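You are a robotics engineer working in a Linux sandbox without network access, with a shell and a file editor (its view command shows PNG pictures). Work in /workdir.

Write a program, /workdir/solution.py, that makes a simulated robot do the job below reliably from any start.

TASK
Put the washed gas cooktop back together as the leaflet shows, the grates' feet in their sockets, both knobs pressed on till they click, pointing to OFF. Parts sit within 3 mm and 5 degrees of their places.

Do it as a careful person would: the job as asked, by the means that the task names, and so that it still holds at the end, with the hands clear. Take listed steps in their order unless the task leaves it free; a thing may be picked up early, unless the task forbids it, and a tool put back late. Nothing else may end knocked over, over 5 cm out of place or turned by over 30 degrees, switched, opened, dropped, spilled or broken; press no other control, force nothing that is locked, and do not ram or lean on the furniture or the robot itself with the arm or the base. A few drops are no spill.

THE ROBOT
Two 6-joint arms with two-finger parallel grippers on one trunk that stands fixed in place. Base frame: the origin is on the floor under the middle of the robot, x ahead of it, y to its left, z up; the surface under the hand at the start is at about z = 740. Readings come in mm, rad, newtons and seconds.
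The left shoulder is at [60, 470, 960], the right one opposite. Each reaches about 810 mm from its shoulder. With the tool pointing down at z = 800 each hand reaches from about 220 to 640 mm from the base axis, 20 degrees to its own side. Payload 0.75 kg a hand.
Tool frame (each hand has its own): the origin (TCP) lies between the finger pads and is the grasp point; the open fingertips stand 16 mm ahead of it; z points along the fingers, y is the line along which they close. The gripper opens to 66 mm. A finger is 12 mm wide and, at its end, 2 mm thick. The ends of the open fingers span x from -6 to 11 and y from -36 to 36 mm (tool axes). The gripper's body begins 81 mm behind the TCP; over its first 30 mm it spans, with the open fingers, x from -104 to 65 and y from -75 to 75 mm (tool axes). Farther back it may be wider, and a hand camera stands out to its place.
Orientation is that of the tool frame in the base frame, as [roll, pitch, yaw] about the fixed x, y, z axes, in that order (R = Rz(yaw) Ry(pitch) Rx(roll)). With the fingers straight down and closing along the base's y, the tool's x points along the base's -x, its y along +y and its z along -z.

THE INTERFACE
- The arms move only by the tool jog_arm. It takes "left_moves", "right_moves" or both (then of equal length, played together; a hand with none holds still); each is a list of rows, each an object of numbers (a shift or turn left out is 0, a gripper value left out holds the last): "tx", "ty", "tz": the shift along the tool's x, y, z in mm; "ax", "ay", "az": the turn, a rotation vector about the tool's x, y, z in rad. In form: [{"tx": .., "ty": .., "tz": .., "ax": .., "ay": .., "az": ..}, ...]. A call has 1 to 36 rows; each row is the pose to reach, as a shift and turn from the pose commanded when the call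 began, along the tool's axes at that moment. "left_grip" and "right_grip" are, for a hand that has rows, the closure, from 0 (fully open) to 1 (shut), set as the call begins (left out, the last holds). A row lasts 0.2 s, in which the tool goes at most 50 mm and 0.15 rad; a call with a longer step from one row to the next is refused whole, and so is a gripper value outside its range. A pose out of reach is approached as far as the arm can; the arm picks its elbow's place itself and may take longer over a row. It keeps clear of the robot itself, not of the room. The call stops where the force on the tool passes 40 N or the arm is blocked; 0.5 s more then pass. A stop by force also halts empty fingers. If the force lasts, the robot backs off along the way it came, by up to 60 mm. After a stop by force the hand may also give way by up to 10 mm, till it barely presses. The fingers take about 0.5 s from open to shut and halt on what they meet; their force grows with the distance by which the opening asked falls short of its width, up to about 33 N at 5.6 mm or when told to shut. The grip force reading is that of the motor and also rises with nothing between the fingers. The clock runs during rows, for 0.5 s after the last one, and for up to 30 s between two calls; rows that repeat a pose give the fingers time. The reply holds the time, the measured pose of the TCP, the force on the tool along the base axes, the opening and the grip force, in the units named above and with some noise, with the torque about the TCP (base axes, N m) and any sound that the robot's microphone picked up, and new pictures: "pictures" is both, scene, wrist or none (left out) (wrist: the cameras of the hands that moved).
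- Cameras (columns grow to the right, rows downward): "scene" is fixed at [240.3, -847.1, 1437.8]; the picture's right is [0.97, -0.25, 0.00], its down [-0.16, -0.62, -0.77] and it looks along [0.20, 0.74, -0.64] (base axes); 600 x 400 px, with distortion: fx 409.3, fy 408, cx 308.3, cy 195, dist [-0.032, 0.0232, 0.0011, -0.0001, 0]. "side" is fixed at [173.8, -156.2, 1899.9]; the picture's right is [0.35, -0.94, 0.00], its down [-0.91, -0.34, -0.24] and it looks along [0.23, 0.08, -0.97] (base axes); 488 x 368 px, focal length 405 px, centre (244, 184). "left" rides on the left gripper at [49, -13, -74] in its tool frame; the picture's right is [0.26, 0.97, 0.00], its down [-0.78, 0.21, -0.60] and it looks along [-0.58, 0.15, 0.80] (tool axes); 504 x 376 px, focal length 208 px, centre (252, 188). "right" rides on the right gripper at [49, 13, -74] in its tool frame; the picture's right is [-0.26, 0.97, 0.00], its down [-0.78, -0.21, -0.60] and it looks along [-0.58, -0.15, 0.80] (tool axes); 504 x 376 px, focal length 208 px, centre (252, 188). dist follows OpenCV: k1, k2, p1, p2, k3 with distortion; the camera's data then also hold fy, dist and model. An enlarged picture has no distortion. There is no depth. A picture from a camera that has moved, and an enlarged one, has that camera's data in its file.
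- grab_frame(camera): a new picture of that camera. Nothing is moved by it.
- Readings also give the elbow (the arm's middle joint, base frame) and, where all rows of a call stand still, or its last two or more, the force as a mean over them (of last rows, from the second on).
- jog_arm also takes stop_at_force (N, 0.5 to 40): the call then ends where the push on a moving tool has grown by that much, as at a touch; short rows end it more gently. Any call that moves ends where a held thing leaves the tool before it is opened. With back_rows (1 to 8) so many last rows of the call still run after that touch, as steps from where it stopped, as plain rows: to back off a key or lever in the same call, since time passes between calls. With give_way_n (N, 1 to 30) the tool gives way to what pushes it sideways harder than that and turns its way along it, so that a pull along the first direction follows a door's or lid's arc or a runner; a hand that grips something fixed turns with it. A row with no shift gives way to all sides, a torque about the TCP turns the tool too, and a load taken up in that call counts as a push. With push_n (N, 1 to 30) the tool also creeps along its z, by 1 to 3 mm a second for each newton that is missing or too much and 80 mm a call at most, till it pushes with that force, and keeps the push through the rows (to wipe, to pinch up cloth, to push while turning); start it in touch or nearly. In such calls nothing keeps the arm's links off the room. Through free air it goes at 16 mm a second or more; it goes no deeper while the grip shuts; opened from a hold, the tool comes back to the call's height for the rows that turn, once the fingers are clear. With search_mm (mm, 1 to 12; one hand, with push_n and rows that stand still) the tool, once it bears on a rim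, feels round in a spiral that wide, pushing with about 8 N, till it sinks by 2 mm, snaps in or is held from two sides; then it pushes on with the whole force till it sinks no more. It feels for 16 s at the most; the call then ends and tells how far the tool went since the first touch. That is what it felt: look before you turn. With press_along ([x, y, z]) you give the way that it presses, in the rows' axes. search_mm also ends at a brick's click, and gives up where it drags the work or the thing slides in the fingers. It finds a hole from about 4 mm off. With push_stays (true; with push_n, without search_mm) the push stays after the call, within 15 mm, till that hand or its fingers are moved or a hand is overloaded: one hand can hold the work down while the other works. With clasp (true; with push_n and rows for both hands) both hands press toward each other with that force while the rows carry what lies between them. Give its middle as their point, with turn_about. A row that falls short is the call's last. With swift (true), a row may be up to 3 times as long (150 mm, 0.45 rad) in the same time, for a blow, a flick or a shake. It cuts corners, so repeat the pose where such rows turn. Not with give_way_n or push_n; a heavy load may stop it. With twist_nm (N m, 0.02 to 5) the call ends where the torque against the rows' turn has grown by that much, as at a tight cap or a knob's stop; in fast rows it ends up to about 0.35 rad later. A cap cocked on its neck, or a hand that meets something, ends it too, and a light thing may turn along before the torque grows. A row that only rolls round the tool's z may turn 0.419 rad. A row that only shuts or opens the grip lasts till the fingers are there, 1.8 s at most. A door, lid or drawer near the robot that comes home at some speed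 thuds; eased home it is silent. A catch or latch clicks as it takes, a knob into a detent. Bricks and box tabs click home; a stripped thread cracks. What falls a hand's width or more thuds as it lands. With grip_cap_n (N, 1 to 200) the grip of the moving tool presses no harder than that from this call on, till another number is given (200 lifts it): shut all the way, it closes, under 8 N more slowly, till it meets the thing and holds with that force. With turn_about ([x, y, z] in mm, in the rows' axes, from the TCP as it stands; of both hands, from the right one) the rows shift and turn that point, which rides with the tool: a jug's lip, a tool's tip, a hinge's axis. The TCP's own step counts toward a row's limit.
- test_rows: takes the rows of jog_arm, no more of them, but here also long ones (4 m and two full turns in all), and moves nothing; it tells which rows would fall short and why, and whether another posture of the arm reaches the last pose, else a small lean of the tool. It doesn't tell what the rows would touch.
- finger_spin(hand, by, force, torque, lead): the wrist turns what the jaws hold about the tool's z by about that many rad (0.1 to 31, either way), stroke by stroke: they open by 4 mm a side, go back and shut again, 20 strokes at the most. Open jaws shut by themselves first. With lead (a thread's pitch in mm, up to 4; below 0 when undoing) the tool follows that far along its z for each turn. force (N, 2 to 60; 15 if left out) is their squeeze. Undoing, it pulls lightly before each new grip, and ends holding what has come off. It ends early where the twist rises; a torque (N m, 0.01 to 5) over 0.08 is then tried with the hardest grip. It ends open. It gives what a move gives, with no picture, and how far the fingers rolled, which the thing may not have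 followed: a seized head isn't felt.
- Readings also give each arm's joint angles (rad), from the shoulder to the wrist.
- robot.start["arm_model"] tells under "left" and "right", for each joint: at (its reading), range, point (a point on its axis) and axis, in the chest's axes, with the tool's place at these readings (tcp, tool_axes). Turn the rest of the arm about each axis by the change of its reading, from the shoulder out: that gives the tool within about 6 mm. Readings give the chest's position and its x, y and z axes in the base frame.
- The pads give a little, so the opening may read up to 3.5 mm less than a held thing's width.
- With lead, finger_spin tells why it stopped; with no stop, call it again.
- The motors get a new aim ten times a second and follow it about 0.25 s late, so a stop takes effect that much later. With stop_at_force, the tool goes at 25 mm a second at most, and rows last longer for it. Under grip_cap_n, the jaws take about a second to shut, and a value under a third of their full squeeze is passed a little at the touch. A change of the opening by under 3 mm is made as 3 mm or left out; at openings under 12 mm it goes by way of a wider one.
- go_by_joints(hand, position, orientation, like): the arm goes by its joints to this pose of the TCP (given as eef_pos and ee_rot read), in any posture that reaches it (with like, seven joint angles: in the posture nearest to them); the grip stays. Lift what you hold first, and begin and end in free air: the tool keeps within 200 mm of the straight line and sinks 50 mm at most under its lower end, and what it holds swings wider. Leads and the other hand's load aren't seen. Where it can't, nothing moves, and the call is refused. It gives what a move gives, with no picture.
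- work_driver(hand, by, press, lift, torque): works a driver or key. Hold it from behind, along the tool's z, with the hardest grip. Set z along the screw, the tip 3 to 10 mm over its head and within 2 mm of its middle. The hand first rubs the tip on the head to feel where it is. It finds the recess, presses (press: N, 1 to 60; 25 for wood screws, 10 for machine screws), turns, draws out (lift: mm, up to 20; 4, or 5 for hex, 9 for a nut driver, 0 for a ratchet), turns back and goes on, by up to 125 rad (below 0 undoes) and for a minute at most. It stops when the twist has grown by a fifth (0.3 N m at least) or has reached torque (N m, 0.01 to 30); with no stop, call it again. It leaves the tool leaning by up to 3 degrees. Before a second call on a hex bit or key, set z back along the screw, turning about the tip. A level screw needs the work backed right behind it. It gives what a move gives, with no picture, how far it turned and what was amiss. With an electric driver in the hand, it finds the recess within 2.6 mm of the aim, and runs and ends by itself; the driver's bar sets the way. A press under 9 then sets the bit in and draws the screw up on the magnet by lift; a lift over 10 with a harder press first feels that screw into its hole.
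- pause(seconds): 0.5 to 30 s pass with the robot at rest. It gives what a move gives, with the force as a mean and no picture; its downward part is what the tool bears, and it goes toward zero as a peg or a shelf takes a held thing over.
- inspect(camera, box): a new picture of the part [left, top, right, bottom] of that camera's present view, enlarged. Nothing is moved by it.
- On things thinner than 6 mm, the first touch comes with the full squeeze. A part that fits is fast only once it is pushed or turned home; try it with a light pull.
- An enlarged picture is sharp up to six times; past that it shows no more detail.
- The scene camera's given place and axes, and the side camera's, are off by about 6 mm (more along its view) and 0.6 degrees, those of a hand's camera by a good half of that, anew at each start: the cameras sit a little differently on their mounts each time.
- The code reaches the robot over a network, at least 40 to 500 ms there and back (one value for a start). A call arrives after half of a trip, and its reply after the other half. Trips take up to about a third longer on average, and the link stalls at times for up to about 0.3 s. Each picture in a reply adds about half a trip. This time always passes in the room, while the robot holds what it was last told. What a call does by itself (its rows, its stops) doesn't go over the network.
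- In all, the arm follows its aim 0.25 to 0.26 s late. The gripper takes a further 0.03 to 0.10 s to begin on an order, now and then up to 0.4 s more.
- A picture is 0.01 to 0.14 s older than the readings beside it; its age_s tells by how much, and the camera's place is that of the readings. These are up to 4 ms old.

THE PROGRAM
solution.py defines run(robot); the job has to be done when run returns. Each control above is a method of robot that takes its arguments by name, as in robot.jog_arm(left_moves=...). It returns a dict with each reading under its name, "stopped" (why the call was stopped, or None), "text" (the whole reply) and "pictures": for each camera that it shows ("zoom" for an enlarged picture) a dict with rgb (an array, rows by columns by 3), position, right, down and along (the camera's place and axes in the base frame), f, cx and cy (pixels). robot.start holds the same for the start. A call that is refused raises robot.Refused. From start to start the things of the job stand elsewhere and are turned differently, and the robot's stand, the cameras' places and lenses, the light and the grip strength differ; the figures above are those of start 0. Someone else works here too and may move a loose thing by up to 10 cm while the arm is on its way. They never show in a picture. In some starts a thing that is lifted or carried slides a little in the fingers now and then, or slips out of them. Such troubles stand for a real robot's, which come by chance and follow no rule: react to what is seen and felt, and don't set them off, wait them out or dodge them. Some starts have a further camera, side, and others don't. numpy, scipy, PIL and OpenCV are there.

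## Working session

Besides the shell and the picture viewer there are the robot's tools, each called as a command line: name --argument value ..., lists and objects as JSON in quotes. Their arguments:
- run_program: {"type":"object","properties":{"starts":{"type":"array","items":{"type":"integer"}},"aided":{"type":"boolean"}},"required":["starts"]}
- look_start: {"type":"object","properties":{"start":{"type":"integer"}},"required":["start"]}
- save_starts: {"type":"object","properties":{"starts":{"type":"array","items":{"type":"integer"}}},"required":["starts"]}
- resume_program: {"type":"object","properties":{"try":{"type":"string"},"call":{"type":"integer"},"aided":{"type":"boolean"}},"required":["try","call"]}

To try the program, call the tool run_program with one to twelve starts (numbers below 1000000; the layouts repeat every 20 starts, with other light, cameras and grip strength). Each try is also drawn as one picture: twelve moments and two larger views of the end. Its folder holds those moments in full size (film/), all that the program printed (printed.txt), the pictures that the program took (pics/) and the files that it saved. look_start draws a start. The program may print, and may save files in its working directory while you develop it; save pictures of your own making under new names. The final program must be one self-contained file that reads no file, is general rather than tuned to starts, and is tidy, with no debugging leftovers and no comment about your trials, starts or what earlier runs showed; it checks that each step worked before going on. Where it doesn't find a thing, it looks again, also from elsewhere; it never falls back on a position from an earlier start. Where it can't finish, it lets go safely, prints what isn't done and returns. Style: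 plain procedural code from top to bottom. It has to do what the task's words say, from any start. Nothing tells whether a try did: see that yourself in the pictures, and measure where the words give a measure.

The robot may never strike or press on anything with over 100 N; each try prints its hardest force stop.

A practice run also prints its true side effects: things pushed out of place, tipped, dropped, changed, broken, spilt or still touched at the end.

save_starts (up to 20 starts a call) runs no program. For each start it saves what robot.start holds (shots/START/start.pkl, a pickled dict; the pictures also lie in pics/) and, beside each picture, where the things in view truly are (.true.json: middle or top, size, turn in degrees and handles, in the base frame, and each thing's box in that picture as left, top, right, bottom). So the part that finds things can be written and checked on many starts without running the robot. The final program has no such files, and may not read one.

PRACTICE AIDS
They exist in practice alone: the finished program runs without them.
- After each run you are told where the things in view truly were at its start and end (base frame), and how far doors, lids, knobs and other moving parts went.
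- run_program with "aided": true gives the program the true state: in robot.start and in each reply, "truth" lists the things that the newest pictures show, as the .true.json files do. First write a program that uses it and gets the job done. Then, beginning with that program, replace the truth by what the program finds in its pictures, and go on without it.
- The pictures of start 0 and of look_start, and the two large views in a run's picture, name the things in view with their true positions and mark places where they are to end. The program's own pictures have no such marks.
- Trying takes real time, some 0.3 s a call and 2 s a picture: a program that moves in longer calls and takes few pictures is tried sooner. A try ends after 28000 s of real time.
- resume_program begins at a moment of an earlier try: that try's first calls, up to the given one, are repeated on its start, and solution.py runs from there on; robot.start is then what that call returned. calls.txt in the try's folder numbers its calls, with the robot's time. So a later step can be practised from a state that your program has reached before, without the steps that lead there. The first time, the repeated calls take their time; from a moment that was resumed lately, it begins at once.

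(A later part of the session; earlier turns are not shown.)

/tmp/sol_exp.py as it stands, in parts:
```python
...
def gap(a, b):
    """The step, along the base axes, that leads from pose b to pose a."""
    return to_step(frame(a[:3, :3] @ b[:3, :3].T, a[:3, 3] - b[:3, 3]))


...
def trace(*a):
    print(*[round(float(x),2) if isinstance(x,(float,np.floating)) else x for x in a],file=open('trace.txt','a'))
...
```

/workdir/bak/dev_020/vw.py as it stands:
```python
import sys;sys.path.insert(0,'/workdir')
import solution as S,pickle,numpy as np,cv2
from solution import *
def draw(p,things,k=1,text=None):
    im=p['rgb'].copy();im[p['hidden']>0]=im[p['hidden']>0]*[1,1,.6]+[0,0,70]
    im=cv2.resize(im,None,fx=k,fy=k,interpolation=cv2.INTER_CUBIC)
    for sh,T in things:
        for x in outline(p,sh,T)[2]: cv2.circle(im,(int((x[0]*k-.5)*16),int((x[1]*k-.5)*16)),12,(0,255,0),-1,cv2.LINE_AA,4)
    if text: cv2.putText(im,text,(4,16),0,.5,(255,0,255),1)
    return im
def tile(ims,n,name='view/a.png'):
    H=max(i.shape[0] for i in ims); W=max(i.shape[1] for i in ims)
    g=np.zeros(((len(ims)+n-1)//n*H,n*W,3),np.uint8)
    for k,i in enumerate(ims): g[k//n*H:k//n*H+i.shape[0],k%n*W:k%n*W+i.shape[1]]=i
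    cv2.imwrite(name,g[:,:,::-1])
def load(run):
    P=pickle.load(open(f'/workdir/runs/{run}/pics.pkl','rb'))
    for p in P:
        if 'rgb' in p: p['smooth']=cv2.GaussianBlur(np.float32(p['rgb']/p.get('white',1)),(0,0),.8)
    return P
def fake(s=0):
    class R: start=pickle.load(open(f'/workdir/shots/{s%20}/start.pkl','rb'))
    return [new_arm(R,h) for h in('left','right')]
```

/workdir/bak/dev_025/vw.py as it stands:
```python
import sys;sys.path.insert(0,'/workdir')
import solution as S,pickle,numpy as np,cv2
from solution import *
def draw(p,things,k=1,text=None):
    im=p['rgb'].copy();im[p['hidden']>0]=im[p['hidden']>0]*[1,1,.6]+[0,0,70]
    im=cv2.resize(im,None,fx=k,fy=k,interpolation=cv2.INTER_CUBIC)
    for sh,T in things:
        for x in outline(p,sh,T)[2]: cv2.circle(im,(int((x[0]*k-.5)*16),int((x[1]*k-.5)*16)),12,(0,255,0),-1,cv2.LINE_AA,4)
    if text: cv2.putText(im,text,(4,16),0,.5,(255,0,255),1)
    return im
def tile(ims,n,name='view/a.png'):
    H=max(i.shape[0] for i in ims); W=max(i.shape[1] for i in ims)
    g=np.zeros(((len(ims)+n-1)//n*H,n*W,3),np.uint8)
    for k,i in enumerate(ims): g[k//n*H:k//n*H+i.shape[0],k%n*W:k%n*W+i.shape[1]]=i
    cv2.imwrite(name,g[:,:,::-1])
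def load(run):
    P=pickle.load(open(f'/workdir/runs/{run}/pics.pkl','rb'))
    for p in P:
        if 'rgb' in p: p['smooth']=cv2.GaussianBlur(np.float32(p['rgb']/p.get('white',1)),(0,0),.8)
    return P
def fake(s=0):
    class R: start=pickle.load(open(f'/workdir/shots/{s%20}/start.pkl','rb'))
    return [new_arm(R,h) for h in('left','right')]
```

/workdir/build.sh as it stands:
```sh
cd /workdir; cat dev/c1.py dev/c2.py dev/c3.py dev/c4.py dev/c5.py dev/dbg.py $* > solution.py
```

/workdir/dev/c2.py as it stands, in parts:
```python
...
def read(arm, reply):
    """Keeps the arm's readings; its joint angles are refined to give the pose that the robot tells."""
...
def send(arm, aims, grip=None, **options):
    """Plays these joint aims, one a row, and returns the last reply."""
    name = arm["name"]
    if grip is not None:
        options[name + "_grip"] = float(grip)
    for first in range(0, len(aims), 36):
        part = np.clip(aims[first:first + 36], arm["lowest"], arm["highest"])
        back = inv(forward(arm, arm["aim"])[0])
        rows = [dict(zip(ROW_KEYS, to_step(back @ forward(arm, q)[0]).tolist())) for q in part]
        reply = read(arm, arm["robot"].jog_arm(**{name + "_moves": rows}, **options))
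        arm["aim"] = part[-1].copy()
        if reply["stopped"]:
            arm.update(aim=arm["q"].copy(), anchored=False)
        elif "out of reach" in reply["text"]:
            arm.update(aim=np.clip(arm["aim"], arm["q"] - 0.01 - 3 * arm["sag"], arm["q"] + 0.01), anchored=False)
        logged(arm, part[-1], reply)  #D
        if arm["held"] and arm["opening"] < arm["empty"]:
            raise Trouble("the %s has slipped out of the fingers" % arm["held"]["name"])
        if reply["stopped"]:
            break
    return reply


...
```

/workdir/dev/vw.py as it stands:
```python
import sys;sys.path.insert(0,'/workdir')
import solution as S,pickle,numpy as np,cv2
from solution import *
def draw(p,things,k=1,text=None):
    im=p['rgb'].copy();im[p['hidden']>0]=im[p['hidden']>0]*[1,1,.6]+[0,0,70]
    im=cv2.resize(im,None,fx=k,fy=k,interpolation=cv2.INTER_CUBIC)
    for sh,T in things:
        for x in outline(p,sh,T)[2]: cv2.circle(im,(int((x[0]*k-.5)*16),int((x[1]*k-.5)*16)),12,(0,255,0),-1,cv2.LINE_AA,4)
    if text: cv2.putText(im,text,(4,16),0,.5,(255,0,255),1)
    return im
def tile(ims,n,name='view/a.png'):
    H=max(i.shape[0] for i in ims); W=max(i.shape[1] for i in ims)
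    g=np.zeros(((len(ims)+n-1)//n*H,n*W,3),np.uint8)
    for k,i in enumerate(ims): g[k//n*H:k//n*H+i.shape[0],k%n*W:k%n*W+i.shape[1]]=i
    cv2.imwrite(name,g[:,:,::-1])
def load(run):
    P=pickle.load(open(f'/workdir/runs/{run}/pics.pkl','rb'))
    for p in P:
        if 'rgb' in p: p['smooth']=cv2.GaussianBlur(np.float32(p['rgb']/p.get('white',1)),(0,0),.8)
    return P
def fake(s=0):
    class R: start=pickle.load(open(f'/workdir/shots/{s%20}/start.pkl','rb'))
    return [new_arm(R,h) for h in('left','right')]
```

```bash
cd /workdir && cat dev/a25.py dev/a8.py; python3 dev/a8.py 027_start66 668 692; python3 dev/a25.py 027_start66 668 750 look,held,lying
```

```text
from vw import *
import sys
P=load(sys.argv[1]); t0,t1=map(float,sys.argv[2:4]); tags=sys.argv[4].split(',')
ims=[]
for p in P:
    if t0<p['t']<t1 and p['tag'] in tags:
        g=dict(p,rgb=np.uint8(255*(p['rgb']/255.)**.7))
        sh=COOKTOP if p['tag']=='top' else KINDS[p['name']]['shape'] if 'name' in p else None
        ims.append(draw(g,[(sh,p['found'])] if sh else [],1 if len(sys.argv)<6 else int(sys.argv[5]),'%s %d'%(p['tag'],p['t'])))
print(len(ims)); tile(ims[:9 if len(sys.argv)<6 else 4],3 if len(sys.argv)<6 else 2)
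from vw import *
import sys
L=pickle.load(open(f'/workdir/runs/{sys.argv[1]}/log.pkl','rb'))
a,b=float(sys.argv[2]),float(sys.argv[3])
A={x['name']:x for x in fake(int(sys.argv[1].split('start')[1]))}
np.set_printoptions(precision=1,suppress=True,linewidth=220)
for l in L:
    if a<=l['t']<=b:
        arm=A[l['hand']]
        print(round(l['t'],1),l['hand'][0],'q',np.degrees(l['q']),'q-aim mrad',(1000*(l['q']-l['aim'])).round().astype(int),'tcp',forward(arm,l['q'])[0][:3,3],'F',l['force'],l['opening'],l['heard'],(l['stopped'] or '')[:50])
670.8 l q [-40.3  63.   37.5   0.1  52.5  10. ] q-aim mrad [-1 11  5  1  4  2] tcp [562.2  44.7 866.5] F [-6.   4.  -0.4] 42.7 [] 
671.6 l q [-40.3  63.   37.5   0.1  52.5  10. ] q-aim mrad [-1 12  6  1  4  2] tcp [562.2  44.7 866.4] F [-5.2  3.8 -0.3] 42.7 [] 
674.8 l q [-40.3  63.1  37.7   0.2  52.1  10. ] q-aim mrad [-1  6 10  2 -3  1] tcp [562.6  44.8 864.2] F [ 2.1 -1.6  1.8] 42.7 [] 
677.8 l q [-40.3  63.6  37.7   0.1  52.4  10. ] q-aim mrad [ 0  9 13  1 -2  2] tcp [561.2  45.6 858.4] F [-6.1  6.2 -1. ] 42.7 [] 
680.9 l q [-40.3  63.7  37.3   0.1  52.7  10. ] q-aim mrad [ 1 12 11  1  1  3] tcp [561.2  45.3 858.9] F [-9.1  8.6 -1. ] 42.7 [] 
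683.9 l q [-40.3  63.8  37.    0.1  53.   10. ] q-aim mrad [ 1 13  8  1  4  3] tcp [561.5  44.9 859.6] F [-5.9  6.1 -0.5] 42.7 [] 
686.9 l q [-40.3  64.1  36.7   0.1  53.    9.9] q-aim mrad [ 1 14 -2  2 15  2] tcp [561.9  44.4 858.4] F [-4.8  3.4  0.7] 42.7 [] 
689.9 l q [-40.3  64.2  37.    0.1  52.1  10.1] q-aim mrad [ 1 14 -5  0 11  4] tcp [562.7  43.4 856. ] F [ 3.3 -1.9  2.5] 42.7 [] 
9
```

```bash
cd /workdir && python3 dev/a8.py 027_start66 690 712; python3 dev/a25.py 027_start66 670 760 look,held,lying
```

```text
693.0 l q [-40.3  64.2  38.    0.   51.   10.1] q-aim mrad [ 1  9  6 -1 -5  5] tcp [562.2  43.6 852. ] F [ 1.1 -0.1  5.8] 42.7 [] 
693.8 l q [-40.3  64.2  38.    0.   51.   10.1] q-aim mrad [ 1  9  6 -1 -5  5] tcp [562.2  43.6 852. ] F [1.6 0.1 5.1] 42.7 [] 
695.0 l q [-40.2  64.2  37.7   0.1  51.2  10. ] q-aim mrad [ 3 11  1  2  4 -1] tcp [563.9  45.1 852.6] F [ 3.6 -0.8  2.7] 43.4 [] 
696.8 l q [-40.3  64.2  37.9   0.4  51.    9.8] q-aim mrad [ 1 11  5  6  0 -5] tcp [563.2  44.6 851.7] F [ 2.1 -1.2  1.1] 60.4 [] 
699.6 l q [-40.3  57.1  37.6   0.8  58.4   9.5] q-aim mrad [ 0 52  1  2 -4  3] tcp [554.2  54.1 923.2] F [ 8.9 -7.9 -1.2] 60.4 [] 
700.4 l q [-40.3  57.1  37.5   0.7  58.7   9.4] q-aim mrad [ 0 53 -1  0  1  2] tcp [553.5  54.  923.1] F [ 7.7 -6.  -1.4] 60.4 [] 
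702.6 l q [-41.   45.4  48.4   3.3  75.5   2.6] q-aim mrad [ 4 36 -5 -4  1  2] tcp [485.7 114.9 958.4] F [ 7.  -6.5  1.4] 60.4 [] 
703.5 l q [-41.   45.5  48.4   3.4  75.5   2.6] q-aim mrad [ 4 37 -5 -2  2  2] tcp [485.8 115.3 958.1] F [ 7.3 -5.5  1.2] 60.4 [] 
706.2 l q [-50.7  46.3  45.   11.4  81.  -47.5] q-aim mrad [ 3  6 15 -7 -4  8] tcp [437.   70.5 969.9] F [-6.   7.9 -2.7] 60.4 [] 
707.1 l q [-50.8  46.3  45.1  11.5  80.9 -47.6] q-aim mrad [ 3  6 15 -6 -4  8] tcp [437.   70.4 970. ] F [-6.4  7.  -1.9] 60.4 [] 
709.9 l q [-41.4  44.5  49.2   3.7  75.    2.3] q-aim mrad [-3 19  9  4 -5 -4] tcp [483.1 113.9 963.7] F [ 5.5 -4.6  2.2] 60.4 [] 
710.7 l q [-41.4  44.5  49.1   3.7  75.2   2.3] q-aim mrad [-3 20  7  4 -3 -4] tcp [483.  114.  963.5] F [ 5.5 -4.4  2.2] 60.4 [] 
9
```

View /workdir/view/a.png

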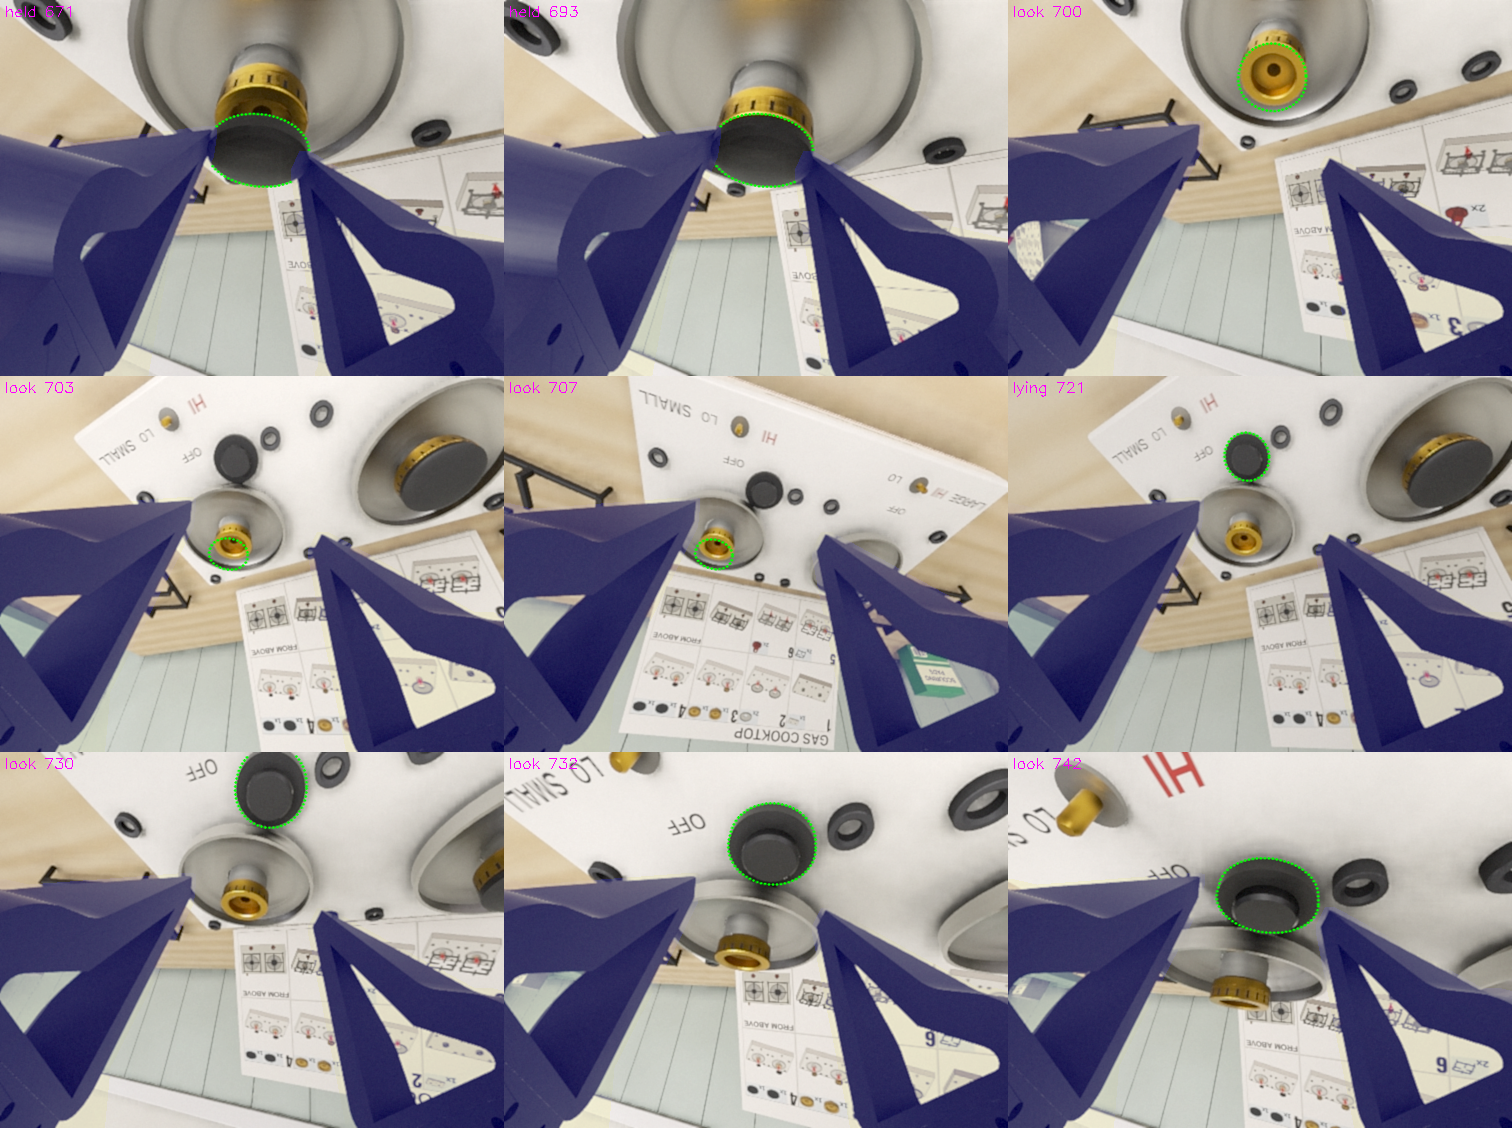

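```bash
cd /workdir && grep -n -E " (69[0-9]|70[0-3])\.[0-9]" runs/027_start66/calls.txt | cut -c1-300 | head; head -3 runs/027_start66/calls.txt | cut -c1-300
```

```text
283:283 693.0 s jog_arm
284:284 693.8 s jog_arm
285:285 695.0 s jog_arm
286:286 696.8 s jog_arm
287:287 699.6 s jog_arm
288:288 700.4 s jog_arm
289:289 702.6 s jog_arm
290:290 703.5 s jog_arm
1 5.8 s jog_arm
2 6.7 s go_by_joints
3 13.1 s jog_arm
```

```bash
cd /workdir && cat > dev/e12.py <<'EOF'


def run(robot):
    def show(r):
        t=[t for t in r.get('truth',[]) if t['name']=='small burner cap']
        print(round(r['time'],1),r['left_eef_pos'],r['left_opening'],r['left_wrist_force'],[(x['centre'],x['yaw']) for x in t],[l for l in r['text'].split('\n') if 'heard' in l])
    show(robot.start)
    z=dict(tx=0)
    show(robot.jog_arm(left_moves=[z],pictures='wrist'))
    show(robot.jog_arm(left_moves=[z]*4,left_grip=1-60.4/66,pictures='wrist'))
    show(robot.jog_arm(left_moves=[dict(tz=-20)]*2,pictures='wrist'))
EOF
sh build.sh dev/e12.py
```

```text
(no output)
```

resume_program --try "027_start66" --call 286 --aided true

```text
start 66: the program ran to its end; ended at 700 s after 3 calls; force stops 0; side effects: none; picture: runs/028_start66/film.png
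truly, at the start (base frame, mm): gas cooktop middle [547.0, 150.0, 782.0], turned -90.0 degrees; drip bowl middle [440.0, 441.0, 750.0], turned 84.0 degrees; large burner head middle [426.0, -104.0, 753.0], turned -109.0 degrees; large burner cap middle [358.0, 178.0, 747.0], turned -100.0 degrees; pan grate middle [688.0, 480.0, 768.0], turned 2.0 degrees; drip bowl middle [436.0, -231.0, 750.0], turned 90.0 degrees; small burner head middle [349.0, 314.0, 753.0], turned -17.0 degrees; small burner cap middle [338.0, 58.0, 747.0], turned -12.0 degrees; pan grate middle [640.0, -220.0, 768.0], turned 75.0 degrees; burner knob middle [349.0, 571.0, 753.0], turned 24.0 degrees; burner knob middle [425.0, -392.0, 753.0], turned -156.0 degrees
truly, at the end (base frame, mm): gas cooktop middle [547.0, 150.0, 782.0], turned -90.0 degrees; drip bowl middle [566.0, 251.0, 812.0], turned 109.0 degrees; large burner head middle [565.0, 251.0, 825.0], turned -126.0 degrees; large burner cap middle [565.0, 250.0, 839.0], turned -113.0 degrees; pan grate middle [688.0, 480.0, 768.0], turned 2.0 degrees; drip bowl middle [565.0, 49.0, 812.0], turned -161.0 degrees; small burner head middle [566.0, 51.0, 825.0], turned -108.0 degrees; small burner cap middle [491.0, 90.0, 809.0], turned -161.0 degrees; pan grate middle [640.0, -220.0, 768.0], turned 75.0 degrees; burner knob middle [349.0, 571.0, 753.0], turned 24.0 degrees; burner knob middle [425.0, -392.0, 753.0], turned -156.0 degrees; leaflet middle [847.0, 158.0, 873.0], turned -89.0 degrees
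696.8 [563.3, 44.9, 851.5] 60.4 [3.0, -1.4, 1.3] [([491.0, 90.0, 809.0], -161.0)] []
697.6 [563.1, 44.9, 851.2] 60.4 [1.7, -1.0, 1.1] [([491.0, 90.0, 809.0], -161.0)] []
699.1 [563.1, 44.9, 850.7] 60.4 [2.0, -0.9, 1.9] [([491.0, 90.0, 809.0], -161.0)] []
700.1 [553.8, 52.0, 844.4] 60.4 [10.3, -8.6, -1.6] [([491.0, 90.0, 809.0], -161.0)] []
```

```bash
cd /workdir && cat > dev/e12.py <<'EOF'


def run(robot):
    def show(r):
        t=[t for t in r.get('truth',[]) if t['name'] in('small burner cap','small burner head')]
        print(round(r['time'],1),r['left_eef_pos'],r['left_opening'],r['left_grasp_force'],r['left_wrist_force'],[(x['centre'],x['yaw']) for x in t],[l for l in r['text'].split('\n') if 'heard' in l])
    show(robot.start)
    z=dict(tx=0)
    show(robot.jog_arm(left_moves=[z]*4,left_grip=1-60.4/66,pictures='wrist'))
EOF
sh build.sh dev/e12.py
```

```text
(no output)
```

resume_program --try "027_start66" --call 285 --aided true

```text
start 66: the program ran to its end; ended at 697 s after 1 calls; force stops 0; side effects: none; picture: runs/029_start66/film.png
truly, at the start (base frame, mm): gas cooktop middle [547.0, 150.0, 782.0], turned -90.0 degrees; drip bowl middle [440.0, 441.0, 750.0], turned 84.0 degrees; large burner head middle [426.0, -104.0, 753.0], turned -109.0 degrees; large burner cap middle [358.0, 178.0, 747.0], turned -100.0 degrees; pan grate middle [688.0, 480.0, 768.0], turned 2.0 degrees; drip bowl middle [436.0, -231.0, 750.0], turned 90.0 degrees; small burner head middle [349.0, 314.0, 753.0], turned -17.0 degrees; small burner cap middle [338.0, 58.0, 747.0], turned -12.0 degrees; pan grate middle [640.0, -220.0, 768.0], turned 75.0 degrees; burner knob middle [349.0, 571.0, 753.0], turned 24.0 degrees; burner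 knob middle [425.0, -392.0, 753.0], turned -156.0 degrees
truly, at the end (base frame, mm): gas cooktop middle [547.0, 150.0, 782.0], turned -90.0 degrees; drip bowl middle [566.0, 251.0, 812.0], turned 109.0 degrees; large burner head middle [565.0, 251.0, 825.0], turned -126.0 degrees; large burner cap middle [565.0, 250.0, 839.0], turned -113.0 degrees; pan grate middle [688.0, 480.0, 768.0], turned 2.0 degrees; drip bowl middle [565.0, 49.0, 812.0], turned -161.0 degrees; small burner head middle [566.0, 51.0, 825.0], turned -108.0 degrees; small burner cap middle [491.0, 90.0, 809.0], turned -161.0 degrees; pan grate middle [640.0, -220.0, 768.0], turned 75.0 degrees; burner knob middle [349.0, 571.0, 753.0], turned 24.0 degrees; burner knob middle [425.0, -392.0, 753.0], turned -156.0 degrees; leaflet middle [847.0, 158.0, 873.0], turned -89.0 degrees
695.0 [563.7, 45.5, 852.7] 43.4 33.1 [3.8, -1.3, 2.7] [([564.0, 52.0, 829.0], -109.0), ([491.0, 90.0, 809.0], -161.0)] []
696.8 [563.3, 44.7, 851.7] 60.4 0.0 [2.4, -2.2, 2.3] [([566.0, 51.0, 825.0], -108.0), ([491.0, 90.0, 809.0], -161.0)] []
```

resume_program --try "027_start66" --call 284 --aided true

```text
start 66: the program ran to its end; ended at 696 s after 1 calls; force stops 0; side effects: none; picture: runs/030_start66/film.png
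truly, at the start (base frame, mm): gas cooktop middle [547.0, 150.0, 782.0], turned -90.0 degrees; drip bowl middle [440.0, 441.0, 750.0], turned 84.0 degrees; large burner head middle [426.0, -104.0, 753.0], turned -109.0 degrees; large burner cap middle [358.0, 178.0, 747.0], turned -100.0 degrees; pan grate middle [688.0, 480.0, 768.0], turned 2.0 degrees; drip bowl middle [436.0, -231.0, 750.0], turned 90.0 degrees; small burner head middle [349.0, 314.0, 753.0], turned -17.0 degrees; small burner cap middle [338.0, 58.0, 747.0], turned -12.0 degrees; pan grate middle [640.0, -220.0, 768.0], turned 75.0 degrees; burner knob middle [349.0, 571.0, 753.0], turned 24.0 degrees; burner knob middle [425.0, -392.0, 753.0], turned -156.0 degrees
truly, at the end (base frame, mm): gas cooktop middle [547.0, 150.0, 782.0], turned -90.0 degrees; drip bowl middle [566.0, 251.0, 812.0], turned 109.0 degrees; large burner head middle [565.0, 251.0, 825.0], turned -126.0 degrees; large burner cap middle [565.0, 250.0, 839.0], turned -113.0 degrees; pan grate middle [688.0, 480.0, 768.0], turned 2.0 degrees; drip bowl middle [566.0, 49.0, 812.0], turned -161.0 degrees; small burner head middle [566.0, 50.0, 825.0], turned -107.0 degrees; small burner cap middle [487.0, 90.0, 809.0], turned 169.0 degrees; pan grate middle [640.0, -220.0, 768.0], turned 75.0 degrees; burner knob middle [349.0, 571.0, 753.0], turned 24.0 degrees; burner knob middle [425.0, -392.0, 753.0], turned -156.0 degrees; leaflet middle [847.0, 158.0, 873.0], turned -89.0 degrees
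693.8 [562.2, 43.9, 851.6] 42.7 33.0 [1.9, -0.4, 4.7] [([565.0, 50.0, 825.0], -91.0), ([566.0, 49.0, 839.0], -46.0)] []
695.7 [563.1, 44.7, 852.5] 60.2 0.0 [-0.8, 0.7, 2.0] [([566.0, 50.0, 825.0], -107.0), ([487.0, 90.0, 809.0], 169.0)] []
```

```bash
cd /workdir && cat > dev/e12.py <<'EOF'


def run(robot):
    def show(r):
        t=[t for t in r.get('truth',[]) if t['name'] in('small burner cap','small burner head')]
        print(round(r['time'],1),r['left_eef_pos'],r['left_opening'],r['left_grasp_force'],r['left_wrist_force'],[(x['centre'],x['yaw']) for x in t],[l for l in r['text'].split('\n') if 'heard' in l],r['stopped'])
    show(robot.start)
    z=dict(tx=0)
    for k in range(4): show(robot.jog_arm(left_moves=[z],pictures='wrist'))
EOF
sh build.sh dev/e12.py
```

```text
(no output)
```

resume_program --try "027_start66" --call 283 --aided true

```text
start 66: the program ran to its end; ended at 696 s after 4 calls; force stops 0; side effects: gh head small is still touched; picture: runs/031_start66/film.png
truly, at the start (base frame, mm): gas cooktop middle [547.0, 150.0, 782.0], turned -90.0 degrees; drip bowl middle [440.0, 441.0, 750.0], turned 84.0 degrees; large burner head middle [426.0, -104.0, 753.0], turned -109.0 degrees; large burner cap middle [358.0, 178.0, 747.0], turned -100.0 degrees; pan grate middle [688.0, 480.0, 768.0], turned 2.0 degrees; drip bowl middle [436.0, -231.0, 750.0], turned 90.0 degrees; small burner head middle [349.0, 314.0, 753.0], turned -17.0 degrees; small burner cap middle [338.0, 58.0, 747.0], turned -12.0 degrees; pan grate middle [640.0, -220.0, 768.0], turned 75.0 degrees; burner knob middle [349.0, 571.0, 753.0], turned 24.0 degrees; burner knob middle [425.0, -392.0, 753.0], turned -156.0 degrees
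truly, at the end (base frame, mm): gas cooktop middle [547.0, 150.0, 782.0], turned -90.0 degrees; drip bowl middle [566.0, 251.0, 812.0], turned 109.0 degrees; large burner head middle [565.0, 251.0, 825.0], turned -126.0 degrees; large burner cap middle [565.0, 250.0, 839.0], turned -113.0 degrees; pan grate middle [688.0, 480.0, 768.0], turned 2.0 degrees; drip bowl middle [566.0, 49.0, 812.0], turned -161.0 degrees; small burner head middle [564.0, 52.0, 829.0], turned -108.0 degrees; small burner cap middle [488.0, 90.0, 809.0], turned 170.0 degrees; pan grate middle [640.0, -220.0, 768.0], turned 75.0 degrees; burner knob middle [349.0, 571.0, 753.0], turned 24.0 degrees; burner knob middle [425.0, -392.0, 753.0], turned -156.0 degrees; leaflet middle [847.0, 158.0, 873.0], turned -89.0 degrees
693.0 [562.2, 43.9, 851.6] 42.7 33.1 [1.8, -0.3, 4.9] [([565.0, 50.0, 825.0], -91.0), ([566.0, 49.0, 839.0], -46.0)] [] None
693.8 [562.2, 43.9, 851.6] 42.7 33.1 [1.4, -0.7, 5.5] [([565.0, 50.0, 825.0], -91.0), ([566.0, 49.0, 839.0], -46.0)] [] None
694.6 [563.5, 45.1, 852.9] 43.4 33.0 [2.6, 0.6, 0.6] [([564.0, 52.0, 829.0], -108.0), ([488.0, 90.0, 811.0], -178.0)] [] None
695.5 [563.5, 45.2, 852.7] 43.4 32.7 [1.6, 0.0, 1.5] [([564.0, 52.0, 829.0], -108.0), ([488.0, 90.0, 809.0], 170.0)] [] None
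696.4 [563.5, 45.2, 852.6] 43.4 33.1 [2.5, -0.4, 1.9] [([564.0, 52.0, 829.0], -108.0), ([488.0, 90.0, 809.0], 170.0)] [] None
```

```bash
cd /workdir && grep -n -B8 -A6 "force" runs/027_start42/trace.txt | cut -c1-200; awk '/^small burner cap/,/^pan grate/' runs/027_start40/trace.txt | cut -c1-160; grep -c anchor runs/027*/trace.txt
```

```text
252-  press 9 [-3.   4.2  5.3] [ 0.  -0.1  0.1] [-0.1  0.   0.1]
253-  press 12 [ 2.9 -6.6 14.9] [ 0.1 -0.1 -0.2] [-0.1  0.   0.2]
254-  press 15 [ 2.5 -1.3 13.5] [ 0.1 -0.3 -0.1] [-0.2  0.   0.2]
255-  press 18 [ 1.5 -1.1 17.1] [ 0.1 -0.3 -0.2] [-0.2 -0.   0.2]
256-  press 21 [-12.9  12.9  13.4] [ 0.1 -0.3 -0.2] [-0.1  0.   0.2]
257-  press 24 [ 3.4 -1.9 21.4] [-0.6  0.6 -0.2] [0.  0.1 0.2]
258-  press 27 [-4.5  4.4 20.1] [-0.5  0.6 -0.2] [0.  0.1 0.2]
259-  press 30 [-3.3  3.6 24.3] [-0.6  0.7 -0.3] [0.1 0.2 0.2]
260:   ! 1067 ['heard: snap'] stopped in row 5 (left hand): the force on the tool passed its limit at 40 N (the readings are from after the stop); the commanded pose is now the measured one
261-  press 33 [-1.6  0.1  1.4] [-0.6  0.3 -1.4] [0.  0.2 0.2]
262-    top 0.92 0.92 72 [ 0.2 -0.1  0.5] [ 0.1 -0.   0.2]
263-  placed 0.9 [-0.8 -0.2 -5.5] [-0.   0.6 -0.2]
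264-burner knob right right 0.44 2.0 (0, 0, 14) seat t 1074.0
265-  anchor False [ 38.8  -3.1   8.9 -33.1  -4.   42.2]
266-    look 0.99 [-1.9 -1.4 -2.4] [-0.3  0.7  6.4]
small burner cap right right 2.47 18.0 (0, 0, 44) seat t 590.5
    look 0.62 [ 0.7 -1.9 -1. ] [ 0.  0. -0.]
    look 0.62 [0.1 0.5 0.4] [ 0.3 -0.1 -0. ]
    look 0.46 [-0.1  0.2 -0.1] [ 0. -0. -0.]
  grip [0.3 0.5 0.8] 42.4
    held 0.31 0.52 [ 2.   0.4 -1.9] [ 1.2 -3.9 -0.4] 42.4
  lift 55.46 [ 0.5 48.9  8.9  0.1 -0.1 -4.4]
    held 0.28 0.68 [-1.7 -0.1  0.8] [-0.7  5.   0.2] 42.4
    held 0.96 0.88 42.4
    top 1.0 1.0 38 [0.5 0.1 0.3] [ 0. -0. -0.]
  at [ -0.6   1.3 104.5] [ 0.1 -1.2  0.2] [-7.9 -7.1 -2.1]
    held 0.82 0.8 42.4
    top 1.0 1.0 26 [ 0.3 -0.3 -0.3] [ 0.  -0.1  0.1]
  at [ 0.2  1.3 39.3] [-0.1  0.   0.2] [2.3 1.3 1.7]
    held 0.92 0.64 42.4
    top 1.0 1.0 28 [-0.2  0.1  0. ] [-0.1 -0.   0.1]
  at [ 0.  -0.4 12.2] [-0.2  0.2 -0.1] [-1.9 -0.1  1.4]
    held 0.7 0.83 42.4
    top 1.0 1.0 27 [0.  0.  0.2] [ 0.  -0.1  0.1]
  at [1.6 0.4 5.3] [ 0.2 -0.5  0. ] [ 0.1  2.9 12.3]
    held 0.94 0.78 42.4
    top 1.0 1.0 31 [ 0.2  0.2 -0.2] [-0.   0.1 -0.2]
  at [-0.1  0.5 24. ] [-0.1  0.2  0.2] [-0.6 -0.4 -4.1]
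    held 0.8 0.53 42.4
    top 1.0 1.0 29 [-0.3  0.   0.3] [-0.1  0.   0. ]
  at [-0.1  0.1 12.1] [-0.   0.4  0.1] [3.  1.8 0.4]
    held 0.66 0.78 42.4
    top 1.0 1.0 28 [ 0.2  0.  -0. ] [-0.   0.1 -0. ]
  at [2.3 0.2 5.1] [-0.1 -0.6  0.1] [ 3.7  3.7 10.1]
    held 0.92 0.8 42.4
    top 1.0 1.0 32 [ 0.1 -0.  -0.1] [-0.   0.1 -0.1]
  at [ 0.7  0.7 24.4] [-0.3  0.5  0.2] [-0.8 -0.7 -5.1]
    held 0.84 0.78 42.4
    top 1.0 1.0 27 [-0.2  0.1  0. ] [-0.1  0.1 -0. ]
  at [ 0.6  0.1 11.8] [-0.1  0.1 -0.1] [-1.2 -0.9  1.3]
    held 0.32 0.88 [0.2 0.2 1.5] [ 0.7 -0.6 -0.2] 42.4
    top 1.0 1.0 26 [ 0.2 -0.2  0.2] [ 0.1 -0.1  0.1]
  at [2.7 0.1 2.8] [-0.6 -1.3  0.1] [ 1.5 -0.3  9.4]
    top 0.99 0.98 57 [-0.  -0.1 -0.2] [ 0.1 -0.1 -0. ]
  placed 0.96 [ 0.3 -0.  -0.2] [-0.  -0.4  0. ]
pan grate left left 9.35 14.0 (-52.5, 0, 57) pull t 745.0
runs/027_start40/trace.txt:2
runs/027_start42/trace.txt:4
runs/027_start49/trace.txt:4
runs/027_start50/trace.txt:2
runs/027_start52/trace.txt:3
runs/027_start55/trace.txt:2
runs/027_start56/trace.txt:2
runs/027_start57/trace.txt:2
runs/027_start59/trace.txt:2
runs/027_start61/trace.txt:2
runs/027_start65/trace.txt:4
runs/027_start66/trace.txt:3
```

```bash
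cd /workdir && for r in runs/01[5-9]* runs/02[017]*; do [ -f $r/trace.txt ] && grep -H "slipped" $r/trace.txt | sed 's/runs.//; s/.trace.txt:TROUBLE the//; s/has slipped out of the fingers//' ; done | tr '\n' ';'; echo; ls -d runs/01[5-9]* runs/02[017]* | wc -l; cat dev/a11.py
```

```text
018_start2 drip bowl  266.8;018_start2 small burner head  683.1;019_start10 large burner head  374.3;019_start10 large burner head  417.0;019_start10 large burner cap  711.8;021_start21 drip bowl  155.5;021_start46 drip bowl  265.9;027_start49 drip bowl  170.6;027_start49 small burner head  588.3;027_start52 pan grate  852.4;027_start65 drip bowl  209.6;027_start66 pan grate  983.4;
44
from vw import *
import sys,glob
def crop(p,T,things,size=150,k=2,text=None):
    u,v=pixels(p,moved(inv(p['pose']),T[:3,3]+[0,0,10])); u=int(np.clip(u-size/2,0,504-size)); v=int(np.clip(v-size/2,0,376-size))
    g=dict(p,rgb=np.uint8(255*(p['rgb']/255.)**.6))
    im=draw(g,things,k)[v*k:(v+size)*k,u*k:(u+size)*k].copy()
    if text: cv2.putText(im,text,(4,14),0,.42,(255,0,255),1)
    return im
if __name__=='__main__':
  ims=[]
  for r in sys.argv[1:]:
    for p in load(r):
        if p['tag']=='held':
            g=gap(p['found'],p['old'])
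            if (norm(g[:3])>2.5 or norm(g[3:])>.1) and p['name']!='drip bowl':
                print(r,round(p['t']),p['name'],g[:3],np.degrees(g[3:]))
                ims.append(crop(p,p['found'],[(KINDS[p['name']]['shape'],p['found'])],text='%s %d'%(r[-7:],p['t'])))
  tile(ims[:16],4)
```

```bash
cd /workdir && cat > dev/a32.py <<'EOF'
from vw import *
import sys,glob,os
for r in sorted(sum([glob.glob('runs/%s*'%a) for a in sys.argv[1:]],[])):
    P=pickle.load(open(r+'/pics.pkl','rb')); o=[]; last=None; k=0
    for p in P:
        if p['tag']=='look': k=0
        if p['tag']=='held':
            k+=1
            g=gap(inv(p['tool'])@p['found'],inv(p['tool'])@p['old'])
            if (norm(g[:3])>2.5 or norm(g[3:])>.1) and k>1:
                o.append('%s#%d t%.0f %s %s'%(p['name'].split()[-1],k,p['t'],g[:3].round(0).astype(int),np.degrees(g[3:]).round().astype(int)))
    print(r[5:],'slip' if 'slipped' in open(r+'/trace.txt').read() else '',*o,sep=' | ')
EOF
python3 dev/a32.py 027 021
```

```text
021_start21 | slip | bowl#3 t202 [-3  1  1] [-2  1  0] | bowl#4 t204 [-3  1  0] [-4  0  0]
021_start25 |  | bowl#6 t255 [-5 -7 -5] [-1 -1  1] | bowl#10 t340 [-6 -7 -5] [-2 -1  2] | grate#4 t1311 [-2  2 -3] [-1 -2  1] | grate#6 t1326 [-7  0  3] [ 0 -8  0] | grate#7 t1336 [-7  0  3] [ 0 -8  0] | grate#2 t1405 [-2 -1  4] [ 0 -2  0]
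021_start26 | 
021_start41 |  | grate#3 t933 [4 1 2] [0 0 1] | grate#4 t944 [3 1 2] [0 0 1]
021_start46 | slip | bowl#3 t158 [0 0 4] [-1 -1  0] | bowl#4 t159 [0 0 4] [-1 -1  0] | knob#3 t1095 [1 0 3] [0 0 1] | knob#4 t1097 [1 0 3] [ 0 -1  1]
021_start6 |  | bowl#2 t216 [-3  1  3] [-3  0  0]
027_start40 |  | bowl#3 t182 [1 0 2] [-2 -3  0] | bowl#3 t278 [ 2 -1  8] [2 2 0] | bowl#4 t281 [ 2 -1  9] [2 3 0] | grate#3 t820 [ 2 -2  8] [ 2  0 -1] | grate#5 t830 [ 2 -2  8] [ 2  0 -1] | grate#6 t840 [ 2 -2  8] [ 2  0 -1] | grate#3 t917 [ 2 -3  8] [ 3  0 -1] | grate#4 t924 [ 2 -3  8] [ 3  0 -1]
027_start42 | 
027_start49 | slip | grate#3 t1077 [ 3 -1  7] [1 0 0] | grate#4 t1085 [ 3 -1  7] [1 0 0]
027_start50 |  | bowl#2 t256 [-3  0  1] [ 1 -3  0]
027_start52 | slip | bowl#2 t278 [ 2  1 -2] [-1  3  0] | head#3 t512 [0 0 3] [ 0 -2  0] | grate#3 t926 [1 2 7] [-2  0  0] | grate#4 t937 [1 2 7] [-2  0  0]
027_start55 | 
027_start56 |  | cap#2 t531 [1 0 4] [0 3 0]
027_start57 | 
027_start59 | 
027_start61 | 
027_start65 | slip | bowl#6 t336 [ 1 -1 -3] [ 1  3 -1] | bowl#2 t453 [1 0 4] [2 0 0] | head#3 t554 [ 2  0 -1] [-1  0  1] | grate#2 t1102 [2 2 7] [-2  0  1] | knob#3 t1416 [0 0 3] [0 1 1]
027_start66 | slip | knob#2 t1288 [2 0 3] [ 0 -1  0]
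```

```bash
cd /workdir; sh build.sh; cat > dev/end.py <<'EOF'
import sys,glob,re
for r in sorted(glob.glob('runs/'+sys.argv[1]+'*')):
    L=[l for l in open(r+'/trace.txt') if l.startswith('END')]
    if not L: print(r,'no END'); continue
    E=[(n,[float(x) for x in v.split(',')]) for n,v in re.findall(r'(\w+)\(([^)]*)\)',L[0])]
    bad=[(n,v) for n,v in E if (v[0]**2+v[1]**2)**.5>2.5 or abs(v[2])>1 or abs(v[3])>2.5]
    print(r[5:],len(E),bad or 'ok',end='; ')
EOF
```

```text
(no output)
```

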